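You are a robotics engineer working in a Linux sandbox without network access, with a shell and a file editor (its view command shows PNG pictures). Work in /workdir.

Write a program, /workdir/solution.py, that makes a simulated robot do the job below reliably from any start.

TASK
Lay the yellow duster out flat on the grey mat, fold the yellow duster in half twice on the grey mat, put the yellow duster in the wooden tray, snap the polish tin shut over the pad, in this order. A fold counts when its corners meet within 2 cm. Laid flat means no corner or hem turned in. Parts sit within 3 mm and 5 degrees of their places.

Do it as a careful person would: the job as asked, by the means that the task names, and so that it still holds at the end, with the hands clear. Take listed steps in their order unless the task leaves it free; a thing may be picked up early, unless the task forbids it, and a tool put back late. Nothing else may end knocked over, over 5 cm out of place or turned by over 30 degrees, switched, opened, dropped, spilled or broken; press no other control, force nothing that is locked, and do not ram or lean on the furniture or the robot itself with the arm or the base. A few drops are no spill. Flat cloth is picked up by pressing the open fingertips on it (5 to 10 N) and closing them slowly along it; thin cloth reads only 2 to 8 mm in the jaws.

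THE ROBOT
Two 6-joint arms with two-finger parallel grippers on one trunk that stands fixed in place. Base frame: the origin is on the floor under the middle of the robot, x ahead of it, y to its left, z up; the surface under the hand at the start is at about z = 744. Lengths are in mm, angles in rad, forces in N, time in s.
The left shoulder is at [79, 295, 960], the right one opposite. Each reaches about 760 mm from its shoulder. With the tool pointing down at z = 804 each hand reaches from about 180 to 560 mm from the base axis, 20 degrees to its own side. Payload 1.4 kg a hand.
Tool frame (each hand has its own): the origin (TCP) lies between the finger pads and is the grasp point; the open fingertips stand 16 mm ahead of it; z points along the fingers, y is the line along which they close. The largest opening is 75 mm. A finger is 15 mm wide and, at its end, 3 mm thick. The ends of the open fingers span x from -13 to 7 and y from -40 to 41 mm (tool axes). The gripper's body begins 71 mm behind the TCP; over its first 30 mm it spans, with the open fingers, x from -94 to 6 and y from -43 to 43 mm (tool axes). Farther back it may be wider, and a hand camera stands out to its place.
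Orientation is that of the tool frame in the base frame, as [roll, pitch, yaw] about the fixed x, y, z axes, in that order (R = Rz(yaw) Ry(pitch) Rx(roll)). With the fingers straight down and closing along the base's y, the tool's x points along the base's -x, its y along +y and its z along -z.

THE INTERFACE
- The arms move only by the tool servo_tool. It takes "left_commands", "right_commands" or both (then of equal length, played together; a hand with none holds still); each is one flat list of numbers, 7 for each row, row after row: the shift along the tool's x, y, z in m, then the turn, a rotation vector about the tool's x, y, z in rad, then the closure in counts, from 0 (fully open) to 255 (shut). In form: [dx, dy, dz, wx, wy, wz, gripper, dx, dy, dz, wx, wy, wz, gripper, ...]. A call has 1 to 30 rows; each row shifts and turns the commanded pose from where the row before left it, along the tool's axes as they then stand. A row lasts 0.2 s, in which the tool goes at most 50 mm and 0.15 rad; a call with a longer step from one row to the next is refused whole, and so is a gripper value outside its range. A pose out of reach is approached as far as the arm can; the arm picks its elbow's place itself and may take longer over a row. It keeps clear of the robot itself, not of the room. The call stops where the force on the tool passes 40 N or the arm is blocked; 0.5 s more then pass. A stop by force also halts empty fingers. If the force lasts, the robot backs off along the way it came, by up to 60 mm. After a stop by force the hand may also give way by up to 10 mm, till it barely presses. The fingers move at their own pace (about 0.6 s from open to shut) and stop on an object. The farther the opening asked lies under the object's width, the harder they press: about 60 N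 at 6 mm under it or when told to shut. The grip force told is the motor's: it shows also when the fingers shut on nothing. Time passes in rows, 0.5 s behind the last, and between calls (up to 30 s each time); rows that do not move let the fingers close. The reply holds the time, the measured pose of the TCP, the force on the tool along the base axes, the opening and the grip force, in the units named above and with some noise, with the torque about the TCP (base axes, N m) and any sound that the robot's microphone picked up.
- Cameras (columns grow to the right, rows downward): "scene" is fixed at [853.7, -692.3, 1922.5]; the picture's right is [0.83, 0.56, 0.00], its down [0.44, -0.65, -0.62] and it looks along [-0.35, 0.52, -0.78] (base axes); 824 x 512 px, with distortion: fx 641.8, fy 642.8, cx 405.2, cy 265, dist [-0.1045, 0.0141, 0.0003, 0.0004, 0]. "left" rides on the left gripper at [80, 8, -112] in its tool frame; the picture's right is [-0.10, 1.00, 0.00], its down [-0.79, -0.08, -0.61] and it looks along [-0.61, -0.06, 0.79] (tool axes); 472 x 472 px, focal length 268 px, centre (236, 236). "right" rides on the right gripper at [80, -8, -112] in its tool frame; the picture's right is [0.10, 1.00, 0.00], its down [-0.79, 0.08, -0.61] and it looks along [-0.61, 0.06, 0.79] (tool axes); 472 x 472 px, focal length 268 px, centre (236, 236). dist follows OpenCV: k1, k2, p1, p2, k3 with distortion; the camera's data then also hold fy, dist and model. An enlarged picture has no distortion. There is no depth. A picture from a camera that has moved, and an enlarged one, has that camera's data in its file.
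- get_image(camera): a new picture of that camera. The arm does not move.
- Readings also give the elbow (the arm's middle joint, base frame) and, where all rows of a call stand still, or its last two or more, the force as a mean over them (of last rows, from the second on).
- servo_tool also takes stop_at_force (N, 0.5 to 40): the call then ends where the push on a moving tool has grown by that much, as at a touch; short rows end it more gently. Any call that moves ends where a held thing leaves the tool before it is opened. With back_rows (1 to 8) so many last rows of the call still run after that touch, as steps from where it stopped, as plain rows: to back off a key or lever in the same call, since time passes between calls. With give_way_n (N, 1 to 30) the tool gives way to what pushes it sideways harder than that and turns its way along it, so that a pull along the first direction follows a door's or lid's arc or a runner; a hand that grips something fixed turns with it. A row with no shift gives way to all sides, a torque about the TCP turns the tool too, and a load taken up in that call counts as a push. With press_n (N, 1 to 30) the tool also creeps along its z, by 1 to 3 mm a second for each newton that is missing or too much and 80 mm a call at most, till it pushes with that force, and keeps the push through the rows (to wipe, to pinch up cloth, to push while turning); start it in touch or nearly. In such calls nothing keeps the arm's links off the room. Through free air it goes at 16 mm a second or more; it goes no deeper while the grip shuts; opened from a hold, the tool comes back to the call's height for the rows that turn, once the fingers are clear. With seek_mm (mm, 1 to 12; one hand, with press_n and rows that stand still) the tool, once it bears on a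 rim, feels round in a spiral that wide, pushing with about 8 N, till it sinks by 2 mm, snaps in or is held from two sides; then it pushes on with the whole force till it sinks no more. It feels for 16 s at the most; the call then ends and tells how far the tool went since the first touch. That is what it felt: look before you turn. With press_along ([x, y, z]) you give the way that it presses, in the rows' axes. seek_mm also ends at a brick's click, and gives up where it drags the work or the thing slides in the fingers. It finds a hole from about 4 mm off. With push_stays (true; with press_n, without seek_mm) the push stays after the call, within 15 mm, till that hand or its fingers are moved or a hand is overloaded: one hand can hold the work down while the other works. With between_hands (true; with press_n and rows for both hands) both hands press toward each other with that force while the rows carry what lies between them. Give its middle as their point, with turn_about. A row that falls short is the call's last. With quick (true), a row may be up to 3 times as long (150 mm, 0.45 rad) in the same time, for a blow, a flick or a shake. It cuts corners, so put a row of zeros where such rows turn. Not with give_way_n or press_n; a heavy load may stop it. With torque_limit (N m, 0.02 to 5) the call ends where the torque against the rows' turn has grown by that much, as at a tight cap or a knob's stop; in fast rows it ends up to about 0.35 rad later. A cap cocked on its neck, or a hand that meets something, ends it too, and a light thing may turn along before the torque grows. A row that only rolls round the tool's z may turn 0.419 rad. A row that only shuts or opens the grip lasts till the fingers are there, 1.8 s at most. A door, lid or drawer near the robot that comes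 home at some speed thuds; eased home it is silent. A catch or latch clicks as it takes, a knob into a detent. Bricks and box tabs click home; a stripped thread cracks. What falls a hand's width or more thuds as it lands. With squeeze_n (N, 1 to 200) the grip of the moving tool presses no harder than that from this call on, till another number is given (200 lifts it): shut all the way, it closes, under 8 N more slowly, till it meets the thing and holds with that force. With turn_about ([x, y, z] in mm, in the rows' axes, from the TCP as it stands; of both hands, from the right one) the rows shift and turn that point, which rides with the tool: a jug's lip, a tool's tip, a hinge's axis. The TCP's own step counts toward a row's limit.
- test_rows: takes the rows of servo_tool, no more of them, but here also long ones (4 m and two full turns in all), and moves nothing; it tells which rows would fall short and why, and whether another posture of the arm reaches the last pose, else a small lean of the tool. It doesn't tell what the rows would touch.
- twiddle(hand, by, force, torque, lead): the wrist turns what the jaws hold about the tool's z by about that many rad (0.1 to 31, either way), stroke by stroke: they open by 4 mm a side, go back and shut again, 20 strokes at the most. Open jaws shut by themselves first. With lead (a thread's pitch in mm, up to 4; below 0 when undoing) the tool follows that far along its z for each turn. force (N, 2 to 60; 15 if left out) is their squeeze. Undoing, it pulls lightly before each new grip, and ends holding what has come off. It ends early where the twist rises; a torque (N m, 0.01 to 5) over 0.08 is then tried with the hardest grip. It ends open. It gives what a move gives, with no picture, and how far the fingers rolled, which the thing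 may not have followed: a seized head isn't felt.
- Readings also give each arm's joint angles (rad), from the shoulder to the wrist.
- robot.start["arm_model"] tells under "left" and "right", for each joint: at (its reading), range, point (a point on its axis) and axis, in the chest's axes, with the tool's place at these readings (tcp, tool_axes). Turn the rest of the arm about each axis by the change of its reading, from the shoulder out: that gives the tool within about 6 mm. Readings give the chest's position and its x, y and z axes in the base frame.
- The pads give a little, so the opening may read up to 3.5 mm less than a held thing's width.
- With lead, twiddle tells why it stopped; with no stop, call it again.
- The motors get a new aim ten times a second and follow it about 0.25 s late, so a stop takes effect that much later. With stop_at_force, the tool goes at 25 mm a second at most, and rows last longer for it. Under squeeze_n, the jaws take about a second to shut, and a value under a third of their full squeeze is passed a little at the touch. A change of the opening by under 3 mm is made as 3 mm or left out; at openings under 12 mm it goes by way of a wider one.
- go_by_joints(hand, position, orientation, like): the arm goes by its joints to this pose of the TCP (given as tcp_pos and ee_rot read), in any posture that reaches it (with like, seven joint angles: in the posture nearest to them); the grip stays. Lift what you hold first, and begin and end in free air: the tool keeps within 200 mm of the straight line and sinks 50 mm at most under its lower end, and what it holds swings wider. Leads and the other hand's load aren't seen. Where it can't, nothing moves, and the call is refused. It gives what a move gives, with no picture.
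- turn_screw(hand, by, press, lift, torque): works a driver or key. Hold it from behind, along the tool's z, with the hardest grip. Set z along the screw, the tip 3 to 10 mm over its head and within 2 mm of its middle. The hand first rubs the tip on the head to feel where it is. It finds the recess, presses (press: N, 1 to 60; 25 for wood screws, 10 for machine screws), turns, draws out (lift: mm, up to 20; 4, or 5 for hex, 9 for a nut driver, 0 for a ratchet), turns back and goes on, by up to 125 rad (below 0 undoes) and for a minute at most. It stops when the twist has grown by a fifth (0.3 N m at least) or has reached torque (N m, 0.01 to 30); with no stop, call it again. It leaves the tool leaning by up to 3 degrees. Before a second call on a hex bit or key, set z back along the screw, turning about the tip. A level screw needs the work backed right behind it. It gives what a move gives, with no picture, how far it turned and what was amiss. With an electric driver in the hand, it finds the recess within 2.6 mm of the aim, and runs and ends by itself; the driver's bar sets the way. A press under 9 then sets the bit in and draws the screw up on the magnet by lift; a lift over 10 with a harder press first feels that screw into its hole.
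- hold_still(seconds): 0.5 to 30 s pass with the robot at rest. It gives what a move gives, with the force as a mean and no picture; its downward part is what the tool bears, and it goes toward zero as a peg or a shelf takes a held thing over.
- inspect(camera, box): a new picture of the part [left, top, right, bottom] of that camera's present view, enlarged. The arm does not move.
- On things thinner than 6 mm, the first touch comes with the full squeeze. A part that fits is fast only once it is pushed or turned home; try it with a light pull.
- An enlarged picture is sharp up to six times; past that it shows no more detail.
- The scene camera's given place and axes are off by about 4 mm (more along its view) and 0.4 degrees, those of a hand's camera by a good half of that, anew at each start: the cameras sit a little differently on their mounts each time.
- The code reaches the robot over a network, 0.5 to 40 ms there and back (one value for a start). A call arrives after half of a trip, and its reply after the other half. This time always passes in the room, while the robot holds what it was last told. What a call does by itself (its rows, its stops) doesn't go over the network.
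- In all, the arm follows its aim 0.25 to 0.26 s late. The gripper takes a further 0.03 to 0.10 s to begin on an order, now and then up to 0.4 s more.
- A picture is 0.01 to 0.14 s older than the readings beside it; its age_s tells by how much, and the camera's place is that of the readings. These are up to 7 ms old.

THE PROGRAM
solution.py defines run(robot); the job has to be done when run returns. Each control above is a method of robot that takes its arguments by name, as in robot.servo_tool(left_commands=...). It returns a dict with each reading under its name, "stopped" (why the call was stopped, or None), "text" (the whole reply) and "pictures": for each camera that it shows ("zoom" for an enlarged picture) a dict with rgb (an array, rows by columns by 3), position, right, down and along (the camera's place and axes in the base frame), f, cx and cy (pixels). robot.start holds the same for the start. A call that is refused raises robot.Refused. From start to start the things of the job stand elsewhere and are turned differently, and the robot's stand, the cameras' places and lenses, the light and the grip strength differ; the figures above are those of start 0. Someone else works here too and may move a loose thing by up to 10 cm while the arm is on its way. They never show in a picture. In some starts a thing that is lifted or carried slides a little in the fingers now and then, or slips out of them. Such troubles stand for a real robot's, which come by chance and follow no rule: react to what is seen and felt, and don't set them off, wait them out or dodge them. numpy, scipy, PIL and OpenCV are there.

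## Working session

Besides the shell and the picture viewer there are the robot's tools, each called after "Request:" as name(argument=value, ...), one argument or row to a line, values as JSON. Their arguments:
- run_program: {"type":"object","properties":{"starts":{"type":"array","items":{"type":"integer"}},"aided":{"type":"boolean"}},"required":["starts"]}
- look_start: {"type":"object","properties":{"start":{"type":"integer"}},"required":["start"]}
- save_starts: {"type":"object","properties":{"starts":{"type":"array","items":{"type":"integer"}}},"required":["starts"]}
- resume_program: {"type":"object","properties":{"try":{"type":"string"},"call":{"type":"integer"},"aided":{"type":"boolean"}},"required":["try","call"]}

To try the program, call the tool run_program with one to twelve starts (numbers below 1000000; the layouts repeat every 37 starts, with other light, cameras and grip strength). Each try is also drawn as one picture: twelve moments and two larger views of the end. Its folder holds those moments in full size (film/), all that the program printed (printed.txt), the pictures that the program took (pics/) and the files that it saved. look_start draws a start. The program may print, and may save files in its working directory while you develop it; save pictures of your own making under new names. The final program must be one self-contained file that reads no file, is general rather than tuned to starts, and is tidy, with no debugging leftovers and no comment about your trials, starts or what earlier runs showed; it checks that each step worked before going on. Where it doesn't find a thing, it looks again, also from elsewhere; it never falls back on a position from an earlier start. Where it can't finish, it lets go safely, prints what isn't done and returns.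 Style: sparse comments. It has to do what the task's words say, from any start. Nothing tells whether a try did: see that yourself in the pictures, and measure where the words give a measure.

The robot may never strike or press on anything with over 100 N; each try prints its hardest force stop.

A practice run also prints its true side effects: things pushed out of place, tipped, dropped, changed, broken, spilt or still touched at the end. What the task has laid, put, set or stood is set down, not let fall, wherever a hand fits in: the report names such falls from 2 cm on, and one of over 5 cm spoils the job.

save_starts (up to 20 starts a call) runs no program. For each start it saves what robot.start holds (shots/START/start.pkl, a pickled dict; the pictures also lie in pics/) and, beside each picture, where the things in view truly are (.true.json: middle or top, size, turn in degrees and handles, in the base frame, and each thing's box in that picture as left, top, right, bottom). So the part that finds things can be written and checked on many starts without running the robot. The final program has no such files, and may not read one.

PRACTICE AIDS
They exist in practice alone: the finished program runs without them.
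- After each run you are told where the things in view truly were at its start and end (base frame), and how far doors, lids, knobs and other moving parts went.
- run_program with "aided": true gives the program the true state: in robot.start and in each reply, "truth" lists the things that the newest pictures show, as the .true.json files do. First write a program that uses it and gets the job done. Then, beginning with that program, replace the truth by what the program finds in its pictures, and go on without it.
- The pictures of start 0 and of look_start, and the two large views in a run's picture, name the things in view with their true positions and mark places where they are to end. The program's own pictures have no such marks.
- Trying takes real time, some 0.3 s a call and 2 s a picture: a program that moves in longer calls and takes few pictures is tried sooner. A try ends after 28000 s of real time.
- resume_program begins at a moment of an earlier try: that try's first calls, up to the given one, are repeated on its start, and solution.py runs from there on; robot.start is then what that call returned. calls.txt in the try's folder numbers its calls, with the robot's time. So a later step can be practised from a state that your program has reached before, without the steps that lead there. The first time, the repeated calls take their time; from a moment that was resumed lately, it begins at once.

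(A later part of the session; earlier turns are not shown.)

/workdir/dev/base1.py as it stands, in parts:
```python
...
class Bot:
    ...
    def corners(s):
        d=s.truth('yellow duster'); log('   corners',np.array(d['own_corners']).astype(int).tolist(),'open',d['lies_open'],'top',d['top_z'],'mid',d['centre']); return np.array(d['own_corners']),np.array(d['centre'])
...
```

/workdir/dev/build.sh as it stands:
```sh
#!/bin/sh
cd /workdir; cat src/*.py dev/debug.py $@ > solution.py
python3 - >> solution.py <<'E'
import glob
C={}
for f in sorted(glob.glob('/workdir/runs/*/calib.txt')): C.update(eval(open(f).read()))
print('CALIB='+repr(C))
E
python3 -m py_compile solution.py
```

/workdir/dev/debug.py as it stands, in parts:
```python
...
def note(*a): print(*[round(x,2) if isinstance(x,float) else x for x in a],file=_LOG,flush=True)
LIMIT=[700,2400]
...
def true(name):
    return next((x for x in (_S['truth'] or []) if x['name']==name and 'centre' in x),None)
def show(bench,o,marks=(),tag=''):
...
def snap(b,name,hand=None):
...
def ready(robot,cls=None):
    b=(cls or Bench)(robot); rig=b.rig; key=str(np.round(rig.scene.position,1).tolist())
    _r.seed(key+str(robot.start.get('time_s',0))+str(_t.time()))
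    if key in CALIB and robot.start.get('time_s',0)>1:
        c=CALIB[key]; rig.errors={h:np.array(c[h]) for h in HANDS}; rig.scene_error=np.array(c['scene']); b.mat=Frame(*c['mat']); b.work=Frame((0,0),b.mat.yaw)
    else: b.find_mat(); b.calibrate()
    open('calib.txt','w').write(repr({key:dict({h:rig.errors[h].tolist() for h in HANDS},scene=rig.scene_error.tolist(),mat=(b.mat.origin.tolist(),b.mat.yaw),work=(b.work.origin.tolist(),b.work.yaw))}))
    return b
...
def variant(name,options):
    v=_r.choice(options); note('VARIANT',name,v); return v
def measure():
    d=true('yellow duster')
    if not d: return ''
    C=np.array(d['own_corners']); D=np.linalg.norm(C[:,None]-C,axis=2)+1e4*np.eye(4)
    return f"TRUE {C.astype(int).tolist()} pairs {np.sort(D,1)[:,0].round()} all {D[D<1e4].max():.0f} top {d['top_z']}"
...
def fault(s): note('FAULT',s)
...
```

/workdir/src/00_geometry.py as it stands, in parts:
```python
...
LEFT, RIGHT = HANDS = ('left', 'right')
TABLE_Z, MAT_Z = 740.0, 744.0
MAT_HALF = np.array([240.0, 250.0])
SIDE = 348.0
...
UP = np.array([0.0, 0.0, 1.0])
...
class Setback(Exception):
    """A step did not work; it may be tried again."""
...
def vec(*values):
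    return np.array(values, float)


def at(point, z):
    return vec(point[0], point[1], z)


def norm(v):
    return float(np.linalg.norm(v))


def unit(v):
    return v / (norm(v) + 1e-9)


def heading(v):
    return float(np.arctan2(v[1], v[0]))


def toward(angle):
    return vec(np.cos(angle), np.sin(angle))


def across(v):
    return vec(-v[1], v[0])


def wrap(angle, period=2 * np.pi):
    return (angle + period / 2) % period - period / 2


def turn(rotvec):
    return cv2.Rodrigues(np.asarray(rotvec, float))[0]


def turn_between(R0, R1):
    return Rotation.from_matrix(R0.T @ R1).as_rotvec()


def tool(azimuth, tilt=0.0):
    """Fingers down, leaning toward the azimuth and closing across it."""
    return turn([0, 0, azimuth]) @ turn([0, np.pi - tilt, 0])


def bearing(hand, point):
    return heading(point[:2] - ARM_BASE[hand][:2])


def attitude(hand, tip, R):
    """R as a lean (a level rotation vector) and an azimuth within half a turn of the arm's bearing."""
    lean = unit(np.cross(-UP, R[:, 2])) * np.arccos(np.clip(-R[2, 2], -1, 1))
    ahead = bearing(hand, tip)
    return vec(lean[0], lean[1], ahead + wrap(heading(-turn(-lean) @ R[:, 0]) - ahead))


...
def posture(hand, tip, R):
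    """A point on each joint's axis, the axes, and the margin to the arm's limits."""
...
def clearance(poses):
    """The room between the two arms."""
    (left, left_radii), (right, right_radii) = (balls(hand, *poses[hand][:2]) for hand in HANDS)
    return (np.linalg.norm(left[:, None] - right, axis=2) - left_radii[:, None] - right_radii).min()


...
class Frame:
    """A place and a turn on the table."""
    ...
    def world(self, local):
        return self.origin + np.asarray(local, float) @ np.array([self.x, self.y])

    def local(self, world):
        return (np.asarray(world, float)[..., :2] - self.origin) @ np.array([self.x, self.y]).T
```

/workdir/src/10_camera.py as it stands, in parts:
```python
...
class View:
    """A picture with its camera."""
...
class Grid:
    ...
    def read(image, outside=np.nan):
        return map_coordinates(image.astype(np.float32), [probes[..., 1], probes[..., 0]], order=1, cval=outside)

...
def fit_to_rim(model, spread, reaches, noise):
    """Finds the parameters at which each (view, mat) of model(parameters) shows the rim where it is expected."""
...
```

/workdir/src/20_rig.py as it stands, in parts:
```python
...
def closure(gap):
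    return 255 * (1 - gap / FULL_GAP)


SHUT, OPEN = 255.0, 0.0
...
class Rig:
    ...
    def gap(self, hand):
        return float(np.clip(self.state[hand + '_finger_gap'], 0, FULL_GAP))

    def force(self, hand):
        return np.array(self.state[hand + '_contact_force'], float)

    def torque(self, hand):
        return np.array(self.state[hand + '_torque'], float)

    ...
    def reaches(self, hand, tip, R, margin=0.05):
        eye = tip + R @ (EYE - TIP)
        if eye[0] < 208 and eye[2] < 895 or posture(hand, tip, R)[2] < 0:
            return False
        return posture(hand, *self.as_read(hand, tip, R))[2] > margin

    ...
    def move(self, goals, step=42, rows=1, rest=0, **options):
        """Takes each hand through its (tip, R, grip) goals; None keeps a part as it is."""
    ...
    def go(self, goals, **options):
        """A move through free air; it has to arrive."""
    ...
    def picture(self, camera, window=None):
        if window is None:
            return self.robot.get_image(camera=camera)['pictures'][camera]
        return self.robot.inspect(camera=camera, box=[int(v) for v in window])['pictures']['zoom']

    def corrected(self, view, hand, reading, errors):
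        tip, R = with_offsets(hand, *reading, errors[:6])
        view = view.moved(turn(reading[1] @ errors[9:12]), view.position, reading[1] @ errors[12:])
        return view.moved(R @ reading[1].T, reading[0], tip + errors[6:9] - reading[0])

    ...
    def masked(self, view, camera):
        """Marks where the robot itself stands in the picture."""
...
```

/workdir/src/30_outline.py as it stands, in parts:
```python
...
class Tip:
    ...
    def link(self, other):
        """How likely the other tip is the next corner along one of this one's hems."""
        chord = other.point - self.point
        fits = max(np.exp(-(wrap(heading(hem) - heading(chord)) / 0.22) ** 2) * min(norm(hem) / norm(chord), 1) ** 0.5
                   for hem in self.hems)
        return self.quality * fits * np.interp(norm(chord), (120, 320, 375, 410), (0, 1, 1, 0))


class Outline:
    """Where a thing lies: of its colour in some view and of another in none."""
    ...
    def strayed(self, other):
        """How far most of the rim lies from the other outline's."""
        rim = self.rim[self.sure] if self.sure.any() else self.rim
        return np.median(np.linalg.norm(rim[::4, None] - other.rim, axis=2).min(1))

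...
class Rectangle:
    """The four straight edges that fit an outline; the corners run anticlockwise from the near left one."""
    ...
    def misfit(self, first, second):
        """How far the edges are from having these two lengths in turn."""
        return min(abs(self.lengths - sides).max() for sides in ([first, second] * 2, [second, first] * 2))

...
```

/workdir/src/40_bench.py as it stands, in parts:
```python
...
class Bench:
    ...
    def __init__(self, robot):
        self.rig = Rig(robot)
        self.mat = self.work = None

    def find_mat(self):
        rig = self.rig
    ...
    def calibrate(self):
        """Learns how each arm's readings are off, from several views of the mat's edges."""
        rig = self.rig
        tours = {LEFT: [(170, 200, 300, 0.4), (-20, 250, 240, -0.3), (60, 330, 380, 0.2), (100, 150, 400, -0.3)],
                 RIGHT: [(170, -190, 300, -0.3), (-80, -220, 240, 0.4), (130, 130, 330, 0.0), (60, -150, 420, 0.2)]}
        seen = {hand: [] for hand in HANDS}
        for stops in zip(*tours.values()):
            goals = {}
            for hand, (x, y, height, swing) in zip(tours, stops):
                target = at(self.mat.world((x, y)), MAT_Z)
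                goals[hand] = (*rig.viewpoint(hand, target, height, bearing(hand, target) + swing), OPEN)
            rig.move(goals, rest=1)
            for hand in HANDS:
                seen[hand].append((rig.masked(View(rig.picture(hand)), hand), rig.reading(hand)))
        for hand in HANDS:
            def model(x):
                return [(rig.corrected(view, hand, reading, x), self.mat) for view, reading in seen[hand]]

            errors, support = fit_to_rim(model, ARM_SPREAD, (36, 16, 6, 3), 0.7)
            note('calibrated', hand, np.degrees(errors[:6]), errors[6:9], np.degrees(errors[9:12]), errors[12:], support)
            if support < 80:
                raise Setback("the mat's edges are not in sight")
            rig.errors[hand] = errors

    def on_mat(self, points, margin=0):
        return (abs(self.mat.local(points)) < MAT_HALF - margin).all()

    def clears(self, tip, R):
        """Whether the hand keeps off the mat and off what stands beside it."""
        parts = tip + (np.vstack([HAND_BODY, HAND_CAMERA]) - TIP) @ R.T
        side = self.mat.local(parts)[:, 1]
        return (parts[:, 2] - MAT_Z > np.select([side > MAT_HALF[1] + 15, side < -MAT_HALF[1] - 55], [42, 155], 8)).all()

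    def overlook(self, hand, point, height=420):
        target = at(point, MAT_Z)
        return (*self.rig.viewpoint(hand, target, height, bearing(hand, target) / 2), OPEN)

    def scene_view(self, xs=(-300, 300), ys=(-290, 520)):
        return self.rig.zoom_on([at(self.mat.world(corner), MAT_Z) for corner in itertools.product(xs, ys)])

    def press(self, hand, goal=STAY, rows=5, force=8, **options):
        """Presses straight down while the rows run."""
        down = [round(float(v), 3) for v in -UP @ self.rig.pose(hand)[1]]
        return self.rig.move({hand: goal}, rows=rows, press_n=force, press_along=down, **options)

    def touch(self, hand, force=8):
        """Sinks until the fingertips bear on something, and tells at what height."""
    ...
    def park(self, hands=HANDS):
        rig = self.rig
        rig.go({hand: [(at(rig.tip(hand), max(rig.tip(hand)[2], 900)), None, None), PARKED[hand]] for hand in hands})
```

View /workdir/view/a.jpg

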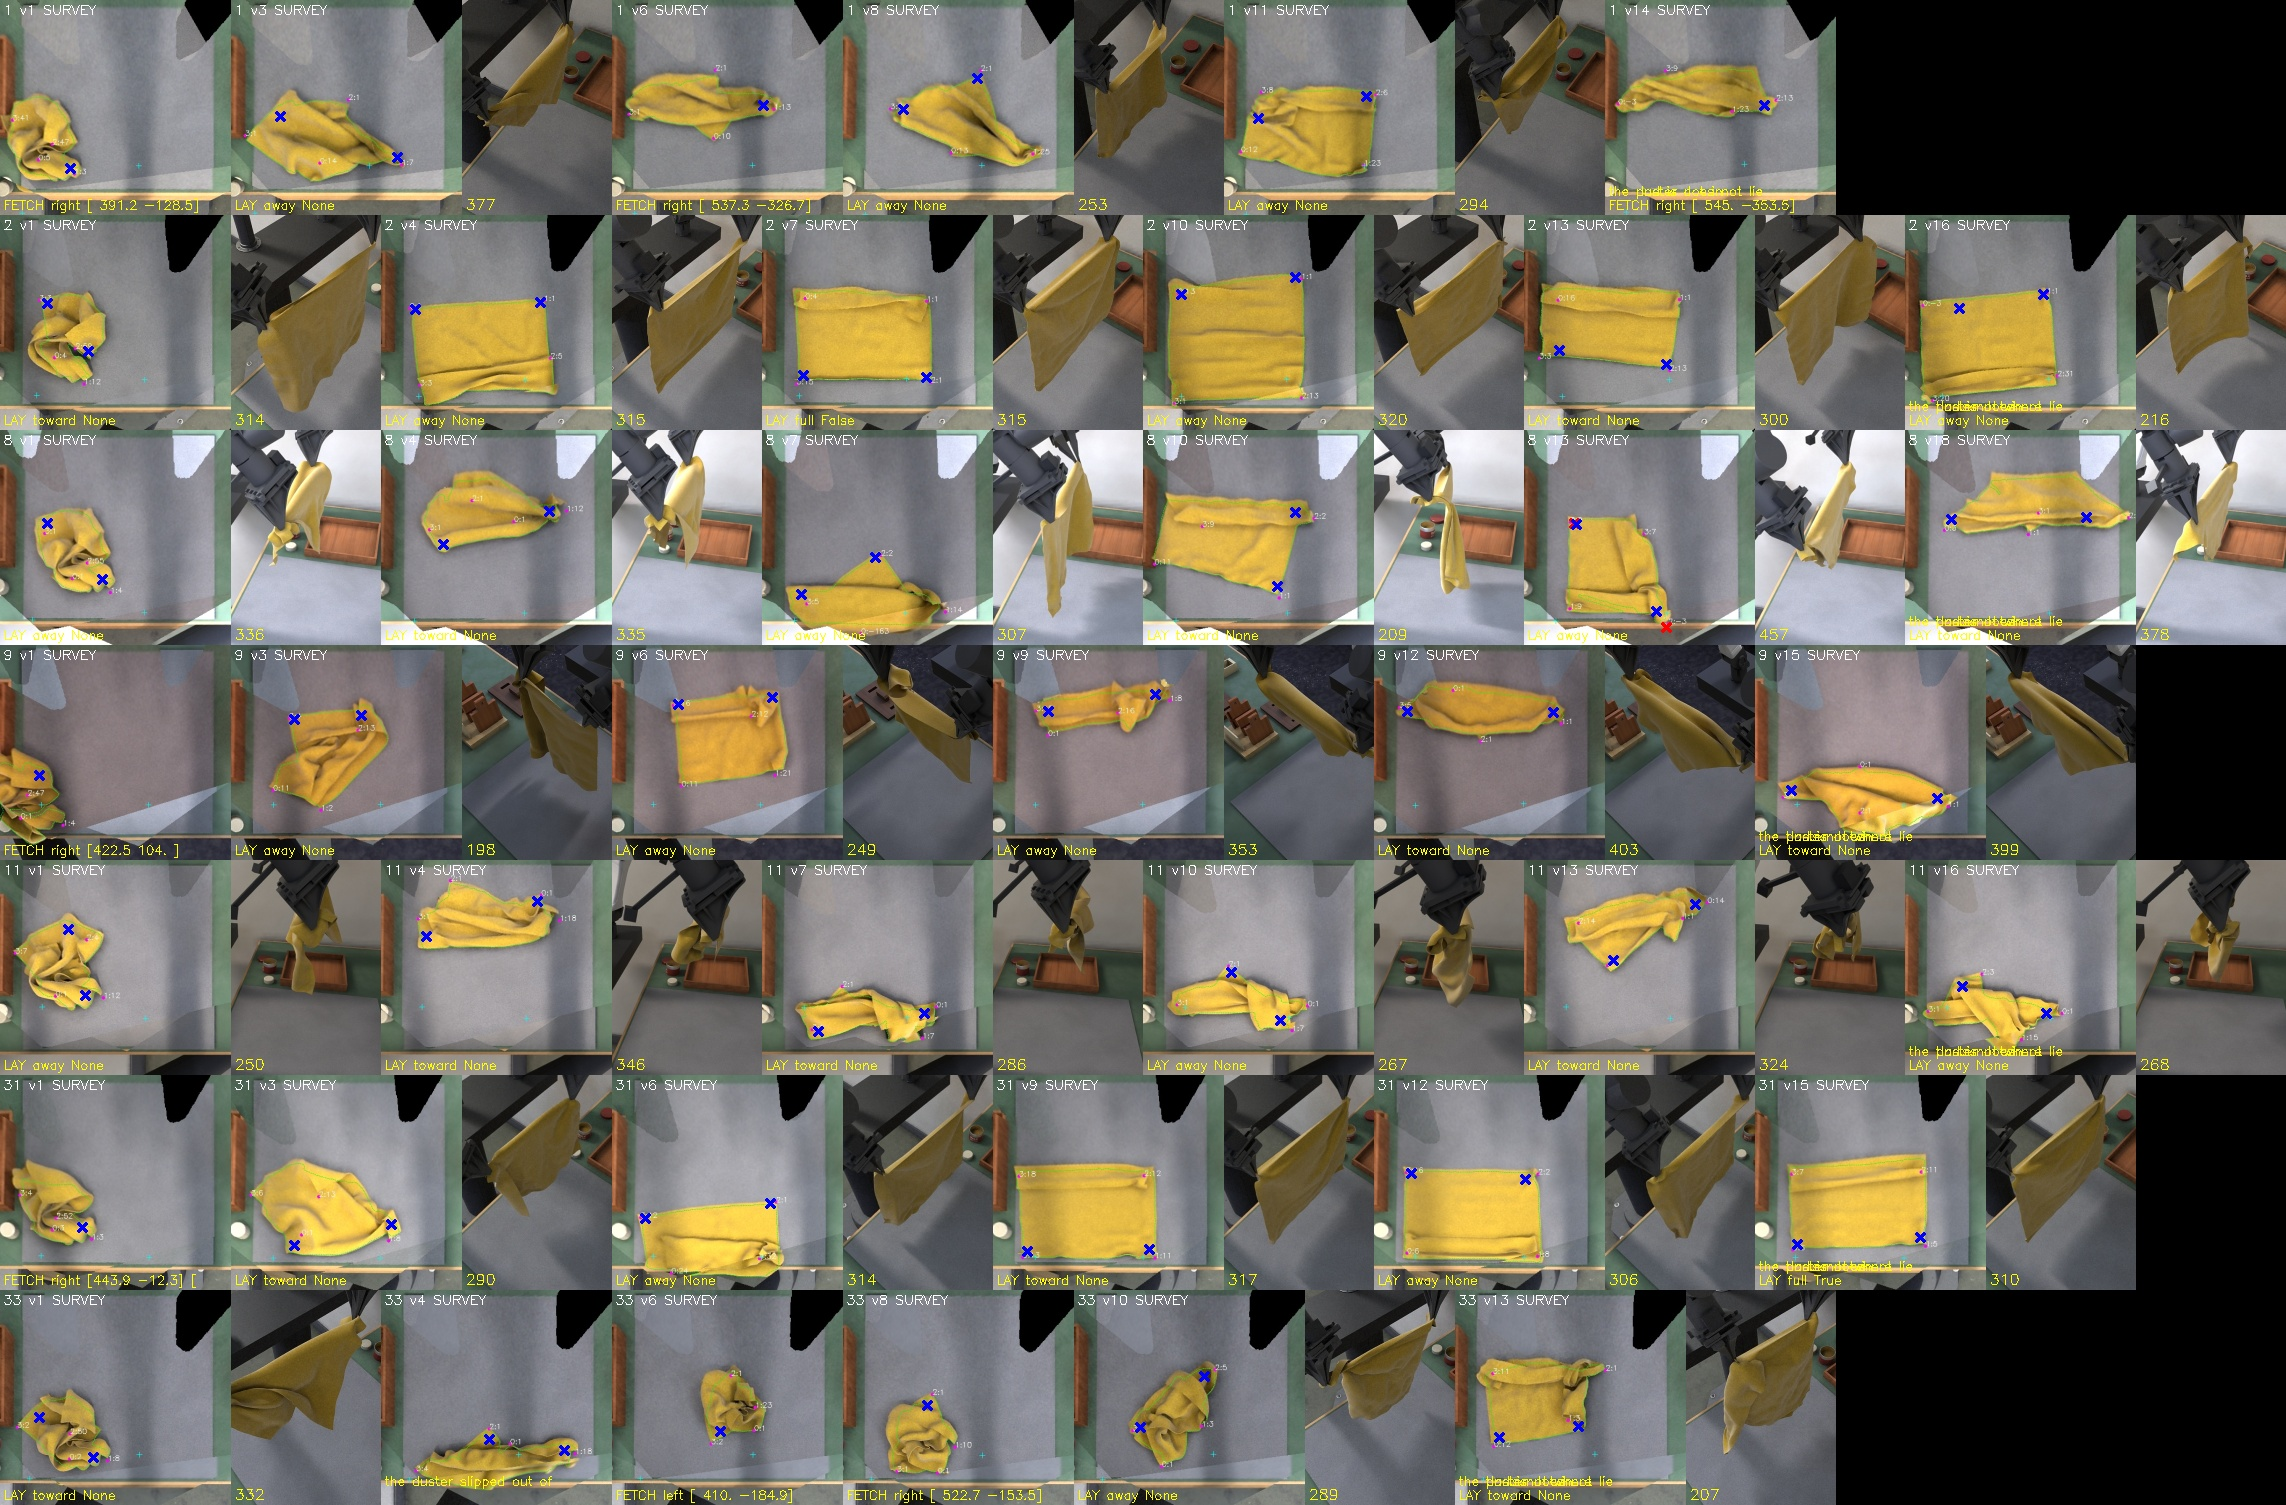

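```bash
cd /workdir; python3 - <<'E'
s=open('src/40_bench.py').read()
s=s.replace("""        self.mat = self.work = None
""","""        self.mat = self.work = None
        self.usual = {}
""")
s=s.replace("""            rig.errors[hand] = errors

""","""            rig.errors[hand] = self.usual[hand] = errors

    def sighted(self, hand):
        \"\"\"The hand's view; the mat's edges in it tell how the arm is off in this posture.\"\"\"
        rig = self.rig
        view, reading = rig.masked(View(rig.picture(hand)), hand), rig.reading(hand)

        def errors(change):
            return self.usual[hand] + np.r_[change, np.zeros(6)]

        change, support = fit_to_rim(lambda x: [(rig.corrected(view, hand, reading, errors(x)), self.mat)],
                                     vec(*[0.008] * 6, *[2] * 3), (12, 4), 0.7)
        rig.errors[hand] = self.usual[hand] #dev
        before = rig.pose(hand) #dev
        rig.errors[hand] = errors(change * (support >= 20))
        note('  sighted', hand, support, rig.tip(hand) - before[0], 57.3 * before[1] @ turn_between(before[1], rig.pose(hand)[1]))
        return rig.corrected(view, hand, reading, rig.errors[hand])

""")
open('src/40_bench.py','w').write(s)
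s=open('dev/debug.py').read()
s=s.replace("b.mat=Frame(*c['mat']); b.work","b.usual=dict(rig.errors); b.mat=Frame(*c['mat']); b.work")
open('dev/debug.py','w').write(s)
E
cat > src/50_hands.py <<'E'
# ---------------------------------------------------------------- pinching and carrying cloth

class Pinch:
    """Where the inner fingertip bears, the way to the outer one and the gap between them.

    The inner fingertip stays in its place as they close, unless the pinch is even.
    """

    def __init__(self, inner, out, gap, even=False, play=0.45):
        self.out, self.gap, self.play = out, gap, play
        self.centre = inner + out * gap / 2
        self.slide = 0 if even else gap / 2


def tip_pinch(tip, other=None):
    """A corner is pinched along the hem that leads to the other point; any other tip across the rim."""
    if other is None or tip.quality < 0.55:
        return Pinch(tip.point + 38 * tip.inward, -tip.inward, 44)
    sign = 1 if across(tip.inward) @ (other - tip.point) > 0 else -1
    along, side = (toward(heading(tip.inward) + way * sign * tip.angle / 2) for way in (1, -1))
    return Pinch(tip.point + 8 * side + 32 * along, -along, 40)


def hem_pinch(corner, along, back):
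    """A pinch across the hem that runs along from a corner, with both fingertips on the cloth."""
    return Pinch(corner + HEM_INSET * along + HEM_BITE * back, -back, 42, play=0.15)


def even_pinch(centre, out, gap=40):
    return Pinch(centre - out * gap / 2, out, gap, even=True)


HEM_INSET, HEM_BITE = 10.0, 51.0


class Hands:
    """The two hands at work on cloth."""

    def __init__(self, bench):
        self.bench, self.rig = bench, bench.rig
        self.outer, self.bite = {}, {}

    def pose_for(self, hand, pinch, near=None):
        """A pose with both fingertips on the mat, or None."""
        rig, tip = self.rig, at(pinch.centre, MAT_Z)
        square = heading(pinch.out) + np.pi / 2
        near = bearing(hand, tip) / 2 if near is None else near

        def cost(flip, swing, tilt):
            return 1.5 * abs(swing) + abs(tilt - 0.05) + 0.5 * abs(wrap(square + flip + swing - near))

        options = itertools.product((0, np.pi), np.linspace(-pinch.play, pinch.play, 7), np.arange(-0.5, 0.66, 0.05))
        for flip, swing, tilt in sorted(options, key=lambda option: cost(*option)):
            R = tool(square + flip + swing, tilt)
            if rig.reaches(hand, tip, R) and rig.reaches(hand, tip + 60 * UP, R, 0.02) and self.bench.clears(tip, R):
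                return tip + at(toward(square + flip + swing), 0) * np.clip(40 * tilt - 3, -8, 4), R
        return None

    def poses_for(self, pinches):
        """A pose for each hand's pinch, or None if the hands cannot take them together."""
        poses = {hand: self.pose_for(hand, pinch) for hand, pinch in pinches.items()}
        return poses if all(poses.values()) and (len(poses) < 2 or clearance(poses) > 55) else None

    def hover(self, poses, height):
        self.rig.go({hand: [(tip + max(height, 130) * UP, R, OPEN), (tip + height * UP, R, OPEN)]
                     for hand, (tip, R) in poses.items()}, rest=1)

    def holds(self, hand):
        return self.rig.grip[hand] > 250 and self.rig.gap(hand) > 1.0

    def level(self, hand, gap):
        """Rocks the hand until both fingertips bear alike."""
        rig, last = self.rig, 0
        for _ in range(5):
            R = rig.pose(hand)[1]
            uneven = 1000 * rig.torque(hand) @ R[:, 0] / max(rig.force(hand)[2], 6) / (gap / 2 + 3)
            note('   uneven', float(uneven))
            if abs(uneven) < 0.5:
                return
            crossed = last * uneven < 0
            self.bench.press(hand, (None, R @ turn([np.sign(uneven) * (0.011 if crossed else 0.022), 0, 0]), None), rows=2)
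            if crossed:
                return
            last = uneven

    def nip(self, hand, pinch, pose):
        """Presses the open fingertips on the cloth and closes them along it."""
        rig = self.rig
        tip, R = pose
        for height in (30, 6):
            rig.move({hand: (tip + height * UP, R, closure(pinch.gap))}, step=30)
        self.bench.touch(hand)
        self.level(hand, pinch.gap)
        closing = rig.pose(hand)[1][:, 1]
        self.outer[hand], self.bite[hand] = np.sign(closing[:2] @ pinch.out), pinch.gap
        err = rig.tip(hand) - tip #dev
        self.bench.press(hand, (rig.tip(hand) - at(closing, 0) * self.outer[hand] * pinch.slide, None, SHUT), rows=7)
        for _ in range(2):
            if rig.grip[hand] < SHUT:
                self.bench.press(hand, (None, None, SHUT), rows=3)
        if rig.grip[hand] < SHUT or rig.gap(hand) > 4:
            rig.move({hand: (None, None, SHUT)})
        note('NIP', hand, '=>', rig.gap(hand), 'at', tip[:2], 'err', err, 'att', attitude(hand, tip, R) * 57.3)
        return self.holds(hand)

    def grasp(self, hand, aim):
        """From the hover, pinches where aim(attempt) sees fit, until the cloth is caught."""
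        rig = self.rig
        hover = rig.pose(hand)
        for attempt in range(3):
            pinch = aim(attempt)
            pose = self.pose_for(hand, pinch, attitude(hand, *hover)[2])
            if pose is None:
                break
            if self.nip(hand, pinch, pose):
                return
            rig.move({hand: [(rig.tip(hand) + 20 * UP, None, None), (*hover, OPEN)]}, rest=1)
        raise Setback('the fingers do not catch the duster')

    def lift(self, hands, height):
        self.rig.go({hand: (at(self.rig.tip(hand), MAT_Z + height), None, None) for hand in hands})
        self.confirm(hands)

    def confirm(self, hands):
        if not all(map(self.holds, hands)):
            raise Setback('the duster slipped out of the fingers')

    def span(self):
        return norm(self.rig.tip(LEFT) - self.rig.tip(RIGHT))

    def stretch(self, most, step=26):
        """Draws the hands apart until the cloth is taut; tells their distance."""
        rig = self.rig
        for _ in range(16):
            self.confirm(HANDS)
            apart = unit(rig.tip(RIGHT) - rig.tip(LEFT))
            pull = (rig.force(LEFT) - rig.force(RIGHT)) @ apart / 2
            if pull > 3 or self.span() > most:
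                break
            size = step if pull < 1.5 else step / 2
            rig.move({hand: (rig.tip(hand) + share * size * apart, None, None)
                      for hand, share in zip(HANDS, (-0.35, 0.65))})
        note('stretch', self.span(), float(pull))
        return self.span() - min(3 * max(pull, 0), 14)

    def carry(self, stance, stops, **options):
        """Takes the hands through (x, y, height) in the work frame; stance holds each one's (offset, R)."""
        work = self.bench.work
        self.rig.go({hand: [(at(work.world(vec(x, y) + offset), MAT_Z + height), R, None) for x, y, height in stops]
                     for hand, (offset, R) in stance.items()}, **options)
        self.confirm(stance)

    def outward(self, hand):
        return at(unit(self.rig.pose(hand)[1][:2, 1]), 0) * self.outer[hand]

    def withdraw(self, hands):
        rig = self.rig
        rig.move({hand: (rig.tip(hand) - 80 * rig.pose(hand)[1][:, 2], None, None) for hand in hands})

    def let_go(self, hands, gap=36, shift=0):
        """Opens just above the table; with a shift, the outer fingertip gives way to the cloth."""
        rig = self.rig
        rig.move({hand: (rig.tip(hand) + shift * self.outward(hand), None, closure(gap)) for hand in hands}, rows=3)
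        self.withdraw(hands)

    def smooth_out(self):
        """Opens while pressing, so that the outer fingertips draw the pinched ridge flat."""
        rig = self.rig
        for hand in HANDS:
            self.bench.touch(hand, 6)
        rig.move({hand: (rig.tip(hand) + (self.bite[hand] / 2 + 12) * self.outward(hand), None, closure(self.bite[hand] + 4))
                  for hand in HANDS}, rows=7, press_n=6)
        self.withdraw(HANDS)

    def give_back(self):
        """Lowers whatever cloth is still held onto the mat, and lets go."""
        rig = self.rig
        holding = [hand for hand in HANDS if self.holds(hand)]
        for hand in set(HANDS) - set(holding):
            rig.move({hand: (None, None, closure(max(rig.gap(hand), 30)))})
            self.bench.park([hand])
        if holding:
            middle = np.mean([rig.tip(hand) for hand in holding], axis=0)
            place = at(self.bench.mat.world(np.clip(self.bench.mat.local(middle), -60, 60)), middle[2])
            place[0] = np.clip(place[0], 380, 520)
            if middle[2] < MAT_Z + 25:
                place = middle
            over = {hand: rig.tip(hand) + place - middle for hand in holding}
            rig.move({hand: [(tip, None, None), (at(tip, MAT_Z + 12), None, None)] for hand, tip in over.items()})
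            self.let_go(holding)


E
cat > src/60_duster.py <<'E'
# ---------------------------------------------------------------- the duster

NEAR_EDGE, RIGHT_EDGE, FAR_EDGE, LEFT_EDGE = range(4)
TRAY_SIDE, TRAY_INSIDE, TRAY_RIM = 240.0, 226.0, 770.0
SIDEWAYS = {LEFT: 1, RIGHT: -1}


class Duster:
    """Spreading, folding and stowing the duster. Places are in the work frame, which is square with the mat."""

    def __init__(self, bench):
        self.bench, self.rig, self.hands = bench, bench.rig, Hands(bench)
        self.mat_x, self.mat_y = bench.work.local(bench.mat.origin)
        self.near = self.mat_x - MAT_HALF[0]
        self.front = np.clip(290, self.near + 12, self.near + 110)
        self.middle = np.clip(0, self.mat_y - 58, self.mat_y + 58)
        self.chance = np.random.default_rng(0)

    def look(self, hands, scene=False):
        views = [self.bench.scene_view()] * scene + [self.bench.sighted(hand) for hand in hands]
        result = Outline(self.bench.mat, views)
        show(self.bench, result)
        return result

    def survey(self, x=150, scene=True):
        spots = {hand: self.bench.work.world((self.front + x, self.middle + 110 * side)) for hand, side in SIDEWAYS.items()}
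        self.rig.go({hand: self.bench.overlook(hand, spot) for hand, spot in spots.items()}, rest=1)
        return self.look(HANDS, scene)

    def approach(self, poses, outline, height=70):
        """Hovers over the poses and makes sure that the duster still lies as it did."""
        if not poses:
            raise Setback('the duster is out of reach')
        self.hands.hover(poses, height)
        close = self.look(poses, True)
        if close.strayed(outline) > 12:
            raise Setback('the duster has been moved')
        return close

    def corners_seen(self, hand, *guesses):
        """These corners as the hand sees them now."""
        points = [tip.point for tip in self.look([hand]).tips() if tip.angle < 2.1]
        return [min(points + [guess], key=lambda point: 18 if point is guess else norm(point - guess)) for guess in guesses]

    def stance(self, span):
        """The hands side by side, each turned as the line between them is."""
        rig, work = self.rig, self.bench.work
        turned = wrap(work.yaw + np.pi / 2 - heading(rig.tip(LEFT) - rig.tip(RIGHT)))
        return {hand: (vec(0, side * span / 2), tool(np.clip(attitude(hand, *rig.pose(hand))[2] + turned, -1.6, 1.6)))
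                for hand, side in SIDEWAYS.items()}

    def square_stance(self, span):
        """The hands side by side, closing across the line between them."""
        rig, yaw = self.rig, self.bench.work.yaw
        return {hand: (vec(0, side * span / 2), tool(yaw + np.pi / 2 * np.sign(wrap(attitude(hand, *rig.pose(hand))[2] - yaw))))
                for hand, side in SIDEWAYS.items()}

    # spreading

    def spread(self, rounds):
        """Hangs the duster from its nearest tips and trails it over the mat until a whole hem shows, then lays it out."""
        lays, fetched = 0, False
        for count in range(rounds):
            outline = self.survey()
            if self.lies_flat(outline):
                return outline
            tips = [tip for tip in outline.tips() if self.bench.on_mat(tip.point + 15 * tip.inward, (4, 6))]
            hem = self.near_hem(outline, tips) if lays < 2 else None
            lays = lays + 1 if hem else 0
            try:
                if hem:
                    self.lay_out(hem, outline)
                    continue
                pair = self.choose_pair(outline, tips, 0.03 * max(count - 4, 0), 0 if fetched else 1.75)
                fetched = pair is None
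                if pair:
                    self.trail(pair, outline)
                else:
                    self.fetch(outline, tips, high=count > 0)
            except Setback as setback:
                note('SETBACK', setback)
                self.hands.give_back()
        raise Setback('the duster does not lie flat')

    def lies_flat(self, outline):
        shape = Rectangle(outline, self.bench.work)
        note('SURVEY', 'lengths', shape.lengths, 'dent', float(shape.dent), 'area', float(outline.area / SIDE ** 2), 'yaw', shape.yaw * 57.3, measure())
        return shape.dent < 8 and shape.misfit(SIDE, SIDE) < 11 and self.bench.on_mat(shape.corners, -4)

    def near_hem(self, outline, tips):
        """Each hand's corner, if a whole hem lies straight on the near side."""
        work = self.bench.work
        for left, right in itertools.permutations([tip for tip in tips if tip.quality > 0.6 and tip.blunt < 7], 2):
            line = right.point - left.point
            hem = Frame(left.point, heading(line))
            along, back = hem.local(outline.rim).T
            front = (along > 20) & (along < norm(line) - 20) & (back < 60)
            if abs(norm(line) - SIDE + 6) < 22 and hem.y @ work.x > 0.8 and front.any() and abs(back[front]).max() < 22:
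                return {LEFT: left.point, RIGHT: right.point}
        return None

    def lay_out(self, corners, outline):
        """Flings the duster out by its near corners and draws it onto the mat."""
        hands, front, y = self.hands, self.front, self.middle
        note('LAY out')
        hem = Frame(corners[LEFT], heading(corners[RIGHT] - corners[LEFT]))
        self.approach(hands.poses_for({hand: hem_pinch(corners[hand], side * hem.x, hem.y)
                                       for hand, side in SIDEWAYS.items()}), outline)
        for hand, side in SIDEWAYS.items():
            hands.grasp(hand, lambda _: hem_pinch(*self.corners_seen(hand, corners[hand]), side * hem.x, hem.y))
        hands.lift(HANDS, 60)
        stance = self.square_stance(SIDE - 2 * HEM_INSET + 4)
        hands.carry(stance, [(500, y, 365)], rest=3)
        snap(self, 'taut')
        fling = ((590, 370), (675, 370), (715, 355), (680, 285), (600, 195), (front + 190, 130))
        hands.carry(stance, [(x, y, height) for x, height in fling], quick=True)
        hands.carry(stance, [(front + HEM_BITE + x, y, height) for x, height in ((26, 50), (-4, 22), (8, 6))], step=40)
        hands.smooth_out()

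    def choose_pair(self, outline, tips, whim, least):
        """The two tips that most likely are neighbouring corners and that the hands can take together."""
        ahead = outline.rim @ self.bench.work.x

        def worth(tip):
            x = tip.point @ self.bench.work.x
            return tip.quality + min(ahead.max() - x, 220) / 400 + 0.3 * (x < ahead.min() + 25) * (tip.angle < 2.3)

        def merit(left, right):
            return (worth(left) + worth(right) + 0.7 * (left.link(right) + right.link(left))
                    + np.interp(norm(left.point - right.point), (170, 340, 420), (0, 0.3, -0.2)) + self.chance.normal(0, whim))

        def uncrossed(left, right):
            forward, aside = left.point - right.point
            return np.hypot(forward, aside) > 170 and aside > (60 if forward < 0 else -0.15 * forward)

        pairs = [(merit(*pair), *pair) for pair in itertools.permutations(tips, 2) if uncrossed(*pair)]
        for score, left, right in sorted(pairs, key=lambda pair: -pair[0])[:20]:
            for others in ((right.point, left.point), (None, None)):
                choice = dict(zip(HANDS, zip((left, right), others)))
                if score > least and self.hands.poses_for({hand: tip_pinch(*aim) for hand, aim in choice.items()}):
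                    note('LAY pair', round(score, 2), left.point, right.point, 'q', float(left.quality), float(right.quality), 'links', float(left.link(right)), float(right.link(left)), others[0] is not None)
                    return choice
        return None

    def take_tips(self, choice, outline):
        """Pinches each hand's (tip, other point) where a close look shows it."""
        close = self.approach(self.hands.poses_for({hand: tip_pinch(*aim) for hand, aim in choice.items()}), outline)
        for hand, (tip, other) in choice.items():
            def aim(attempt):
                tips = (self.look([hand], True) if attempt else close).tips()
                seen = min(tips + [tip], key=lambda found: norm(found.point - tip.point) + 25 * (found is tip))
                seen.quality = tip.quality
                pinch = tip_pinch(seen, other if attempt < 2 else None)
                return pinch if self.hands.pose_for(hand, pinch) else tip_pinch(tip, other)

            self.hands.grasp(hand, aim)
        self.hands.lift(choice, 70)

    def trail(self, choice, outline):
        """Hangs the duster from two tips and draws it away over the mat, so that its free corners lie nearest."""
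        hands = self.hands
        self.take_tips(choice, outline)
        span = hands.span()
        hands.carry(self.stance(span - 5), [(480, min(self.middle - 25, self.mat_y + 215 - span / 2), 380)])
        span = hands.stretch(430)
        stance = self.stance(span)
        snap(self, 'taut')
        y, hem = min(self.middle - 25, self.mat_y + 205 - span / 2), max(self.front + 25, 345)
        stops = ((-90, 385), (-75, 335), (135, 255), (10, 205), (225, 90), (200, 14))
        hands.carry(stance, [(hem + x, y, height) for x, height in stops])
        hands.let_go(HANDS)

    def fetch(self, outline, tips, high):
        """Draws the duster across the mat by one tip, to where both hands can get at it."""
        rig, hands, work = self.rig, self.hands, self.bench.work
        goal = work.world((max(self.front, 330) + 130, self.middle - 20))
        way = unit(goal - outline.centre) if norm(goal - outline.centre) > 40 else -work.y
        aims = [(hand, tip) for tip in tips or outline.tips() for hand in HANDS if hands.pose_for(hand, tip_pinch(tip))]
        if not aims:
            raise Setback('the duster is out of reach')
        if high:
            hand, tip = max(aims, key=lambda aim: aim[1].quality + 0.2 * (aim[0] == RIGHT) + self.chance.normal(0, 0.1))
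        else:
            hand, tip = max(aims, key=lambda aim: aim[1].point @ way + 60 * ((aim[0] == RIGHT) == (way[1] < 0)))
        note('FETCH', hand, high, tip.point)
        self.bench.park(set(HANDS) - {hand})
        self.take_tips({hand: (tip, None)}, outline)
        if high:
            x, side = max(self.front + 50, 350), -SIDEWAYS[hand]
            stops = [(x + 60, 0, 400), (x, 150, 400), (x + 50, -40, 200), (x + 130, -190, 70), (x + 140, -200, 12)]
            hands.carry({hand: (vec(0, 0), tool(0))}, [(x, self.mat_y + side * y, height) for x, y, height in stops])
        else:
            end = self.bench.mat.local(rig.tip(hand)[:2] + goal - outline.centre + 80 * way)
            end = self.bench.mat.world(np.clip(end, -190, 190))
            end[0] = np.clip(end[0], 340, 580)
            rig.go({hand: [(at(end, MAT_Z + height), None, None) for height in (70, 12)]})
        hands.let_go([hand])

    # folding

    def fold_once(self, outline):
        """Lifts the duster by the middles of its sides and trails both halves away from the crease."""
        hands, work = self.hands, self.bench.work
        flat = Rectangle(outline, work)
        sides = {LEFT: flat.corners[[0, 3]], RIGHT: flat.corners[[1, 2]]}

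        def pinch(hand, near, far):
            out = unit(near - far)
            return even_pinch((near + far) / 2 + SIDEWAYS[hand] * 12 * across(out), out)

        self.approach(hands.poses_for({hand: pinch(hand, *sides[hand]) for hand in HANDS}), outline, 140)
        for hand in HANDS:
            hands.grasp(hand, lambda _: pinch(hand, *self.corners_seen(hand, *sides[hand])))
        hands.lift(HANDS, 200)
        stance = self.square_stance(SIDE - 2 * 12 + 5)
        crease, y = max(self.near + 16, 340), self.middle - 30
        hands.carry(stance, [(crease + 280, y, 200)], rest=3)
        snap(self, 'half')
        stops = [(265, 160), (205, 130), (60, 40), (30, 16), (16, 7)]
        hands.carry(stance, [(crease + x, y, height) for x, height in stops], step=36)
        hands.let_go(HANDS, 30, 14)
        outline = self.survey(crease + 85 - self.front, False)
        strip = Rectangle(outline, work)
        note('STRIP', 'lengths', strip.lengths, 'dent', float(strip.dent), 'flat was', flat.lengths, measure())
        if strip.dent > 14 or abs(strip.lengths - [flat.width, flat.depth / 2] * 2).max() > 14:
            fault('the first fold is not neat')
        return outline

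    def fold_twice(self, outline):
        """Lifts the strip by its middle and trails both halves to the right of the crease."""
        rig, hands, work = self.rig, self.hands, self.bench.work
        strip = Rectangle(outline, work)

        def pinch(*corners):
            return even_pinch(np.mean(corners, 0), across(toward(strip.yaw)), 46)

        self.bench.park([RIGHT])
        self.approach(hands.poses_for({LEFT: pinch(*strip.corners)}), outline, 170)
        hands.grasp(LEFT, lambda _: pinch(*self.corners_seen(LEFT, *strip.corners)))
        snap(self, 'nipped', LEFT)
        hands.lift([LEFT], 205)
        snap(self, 'quarter')
        x, y = work.local(strip.centre)[0], self.mat_y + 170
        stops = [(-270, 205), (-255, 160), (-200, 130), (-50, 40), (-16, 16), (0, 8)]
        hands.carry({LEFT: (vec(0, 0), tool(work.yaw))}, [(x, y + side, height) for side, height in stops], step=36)
        hands.let_go([LEFT], 30, 14)
        rig.go({LEFT: self.bench.overlook(LEFT, work.world((x - 10, y - 70)), 360)}, rest=1)
        outline = self.look([LEFT])
        pack = Rectangle(outline, work)
        note('PACK', 'lengths', pack.lengths, 'dent', float(pack.dent), 'strip was', strip.lengths, measure())
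        if pack.dent > 16 or abs(pack.lengths - [strip.width / 2, strip.depth] * 2).max() > 16:
            fault('the second fold is not neat')
        return outline

    # stowing

    def find_tray(self):
        bench, rig = self.bench, self.rig
        for spot in ((0, 400), (-60, 330), (40, 470)):
            rig.go({LEFT: bench.overlook(LEFT, bench.mat.world(spot), 440)}, rest=1)
            tray = self.tray_in([bench.sighted(LEFT), bench.scene_view()])
            if tray:
                return tray
        raise Setback('the wooden tray is not in sight')

    def tray_in(self, views):
        """The tray's frame, or None."""
        try:
            outline = Outline(Frame(self.bench.mat.world((0, 300)), self.bench.mat.yaw), views, View.wooden, TRAY_RIM - 3, 3)
        except Setback:
            return None
        shape = Rectangle(outline, self.bench.work)
        note('TRAY', shape.centre, shape.lengths, float(shape.dent), true('wooden tray'))
        return Frame(shape.centre, shape.yaw) if shape.misfit(TRAY_SIDE, TRAY_SIDE) < 25 else None

    def stow(self, outline):
        """Takes the folded duster by its crease and trails it over the tray's rim."""
        rig, hands, bench = self.rig, self.hands, self.bench
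        pack = Rectangle(outline, bench.work)
        tray = self.find_tray()
        middle, along = pack.middle(LEFT_EDGE)
        pinch = Pinch(middle + 34 * across(along), -across(along), 44)
        self.approach(hands.poses_for({LEFT: pinch}), outline)
        hands.grasp(LEFT, lambda _: pinch)
        how = variant('stow', STOW) #dev
        hands.lift([LEFT], 50)
        snap(self, how)
        tray = self.tray_in([bench.scene_view()]) or tray
        stops = {'low': [(-165, 55), (-120, 75), (55, 75), (72, 12)], 'mid': [(-165, 110), (-120, 120), (35, 110), (62, 50), (72, 12)],
                 'hang': [(-165, 215), (-100, 215), (-75, 165), (20, 90), (58, 40), (72, 12)]}[how]
        rig.go({LEFT: [(at(tray.world((0, y)), MAT_Z + height), tool(tray.yaw), None) for y, height in stops]}, step=30)
        hands.confirm([LEFT])
        hands.let_go([LEFT], 30, 8)
        rig.go({LEFT: bench.overlook(LEFT, tray.origin, 380)}, rest=1)
        outline = self.look([LEFT])
        tray = self.tray_in(outline.views) or tray
        pack = Rectangle(outline, tray)
        note('STOWED', 'lengths', pack.lengths, 'dent', float(pack.dent), 'reach', tray.local(outline.rim).min(0), tray.local(outline.rim).max(0), measure())


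E
cat > dev/plan.py <<'E'
STOW=('low',)
def main(robot):
    LIMIT[:]=[900,2400]
    b=ready(robot); d=Duster(b)
    d.stow(d.fold_twice(d.fold_once(d.spread(3))))
E
dev/build.sh dev/plan.py
```

```text
(no output)
```

Request:
resume_program(
  try="018_start0",
  call=67,
  aided=true,
)

```text
start 0: the program ran to its end; ended at 186 s after 94 calls; force stops 0; side effects: none; picture: runs/027_start0/film.png
truly, at the start (base frame, mm): yellow duster middle [376.0, 24.0, 762.0], its own corners [[350.0, 71.0, 746.0], [274.0, -15.0, 731.0], [392.0, 24.0, 775.0], [497.0, 88.0, 741.0]], 29% lying open; grey mat top [545.0, -175.0, 744.0], turned -90.0 degrees; wooden tray top [560.0, 220.0, 746.0], turned -90.0 degrees; polish tin middle [387.0, 241.0, 763.0], turned -81.0 degrees; round pad middle [351.0, 147.0, 748.0], turned 101.0 degrees; polish tin lid middle [346.0, 335.0, 746.0], turned -28.0 degrees; wooden tray middle [560.0, 220.0, 755.0], turned -90.0 degrees
truly, at the end (base frame, mm): yellow duster middle [482.0, -132.0, 749.0], its own corners [[371.0, 58.0, 747.0], [539.0, 17.0, 753.0], [531.0, -303.0, 784.0], [339.0, -279.0, 762.0]], 67% lying open; grey mat top [545.0, -175.0, 744.0], turned -90.0 degrees; wooden tray top [560.0, 220.0, 746.0], turned -90.0 degrees; polish tin middle [387.0, 241.0, 763.0], turned -81.0 degrees; round pad middle [351.0, 147.0, 748.0], turned 101.0 degrees; polish tin lid middle [346.0, 335.0, 746.0], turned -28.0 degrees; wooden tray middle [560.0, 220.0, 755.0], turned -90.0 degrees; left chest side middle [545.0, -555.0, 813.0], turned -90.0 degrees; chest partition middle [545.0, -615.0, 796.0], turned -90.0 degrees; board holder middle [570.0, -615.0, 751.0], turned -90.0 degrees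; chest cover board middle [395.0, -615.0, 757.0], turned -90.0 degrees; right chest side middle [545.0, -675.0, 813.0], turned -90.0 degrees
Traceback (most recent call last):
  File "solution.py", line 1543, in run
    try: main(Spy(robot))
         ~~~~^^^^^^^^^^^^
  File "solution.py", line 1587, in main
    d.stow(d.fold_twice(d.fold_once(d.spread(3))))
                                    ~~~~~~~~^^^
  File "solution.py", line 1049, in spread
    raise Setback('the duster does not lie flat')
<run_path>.Setback: the duster does not lie flat
```

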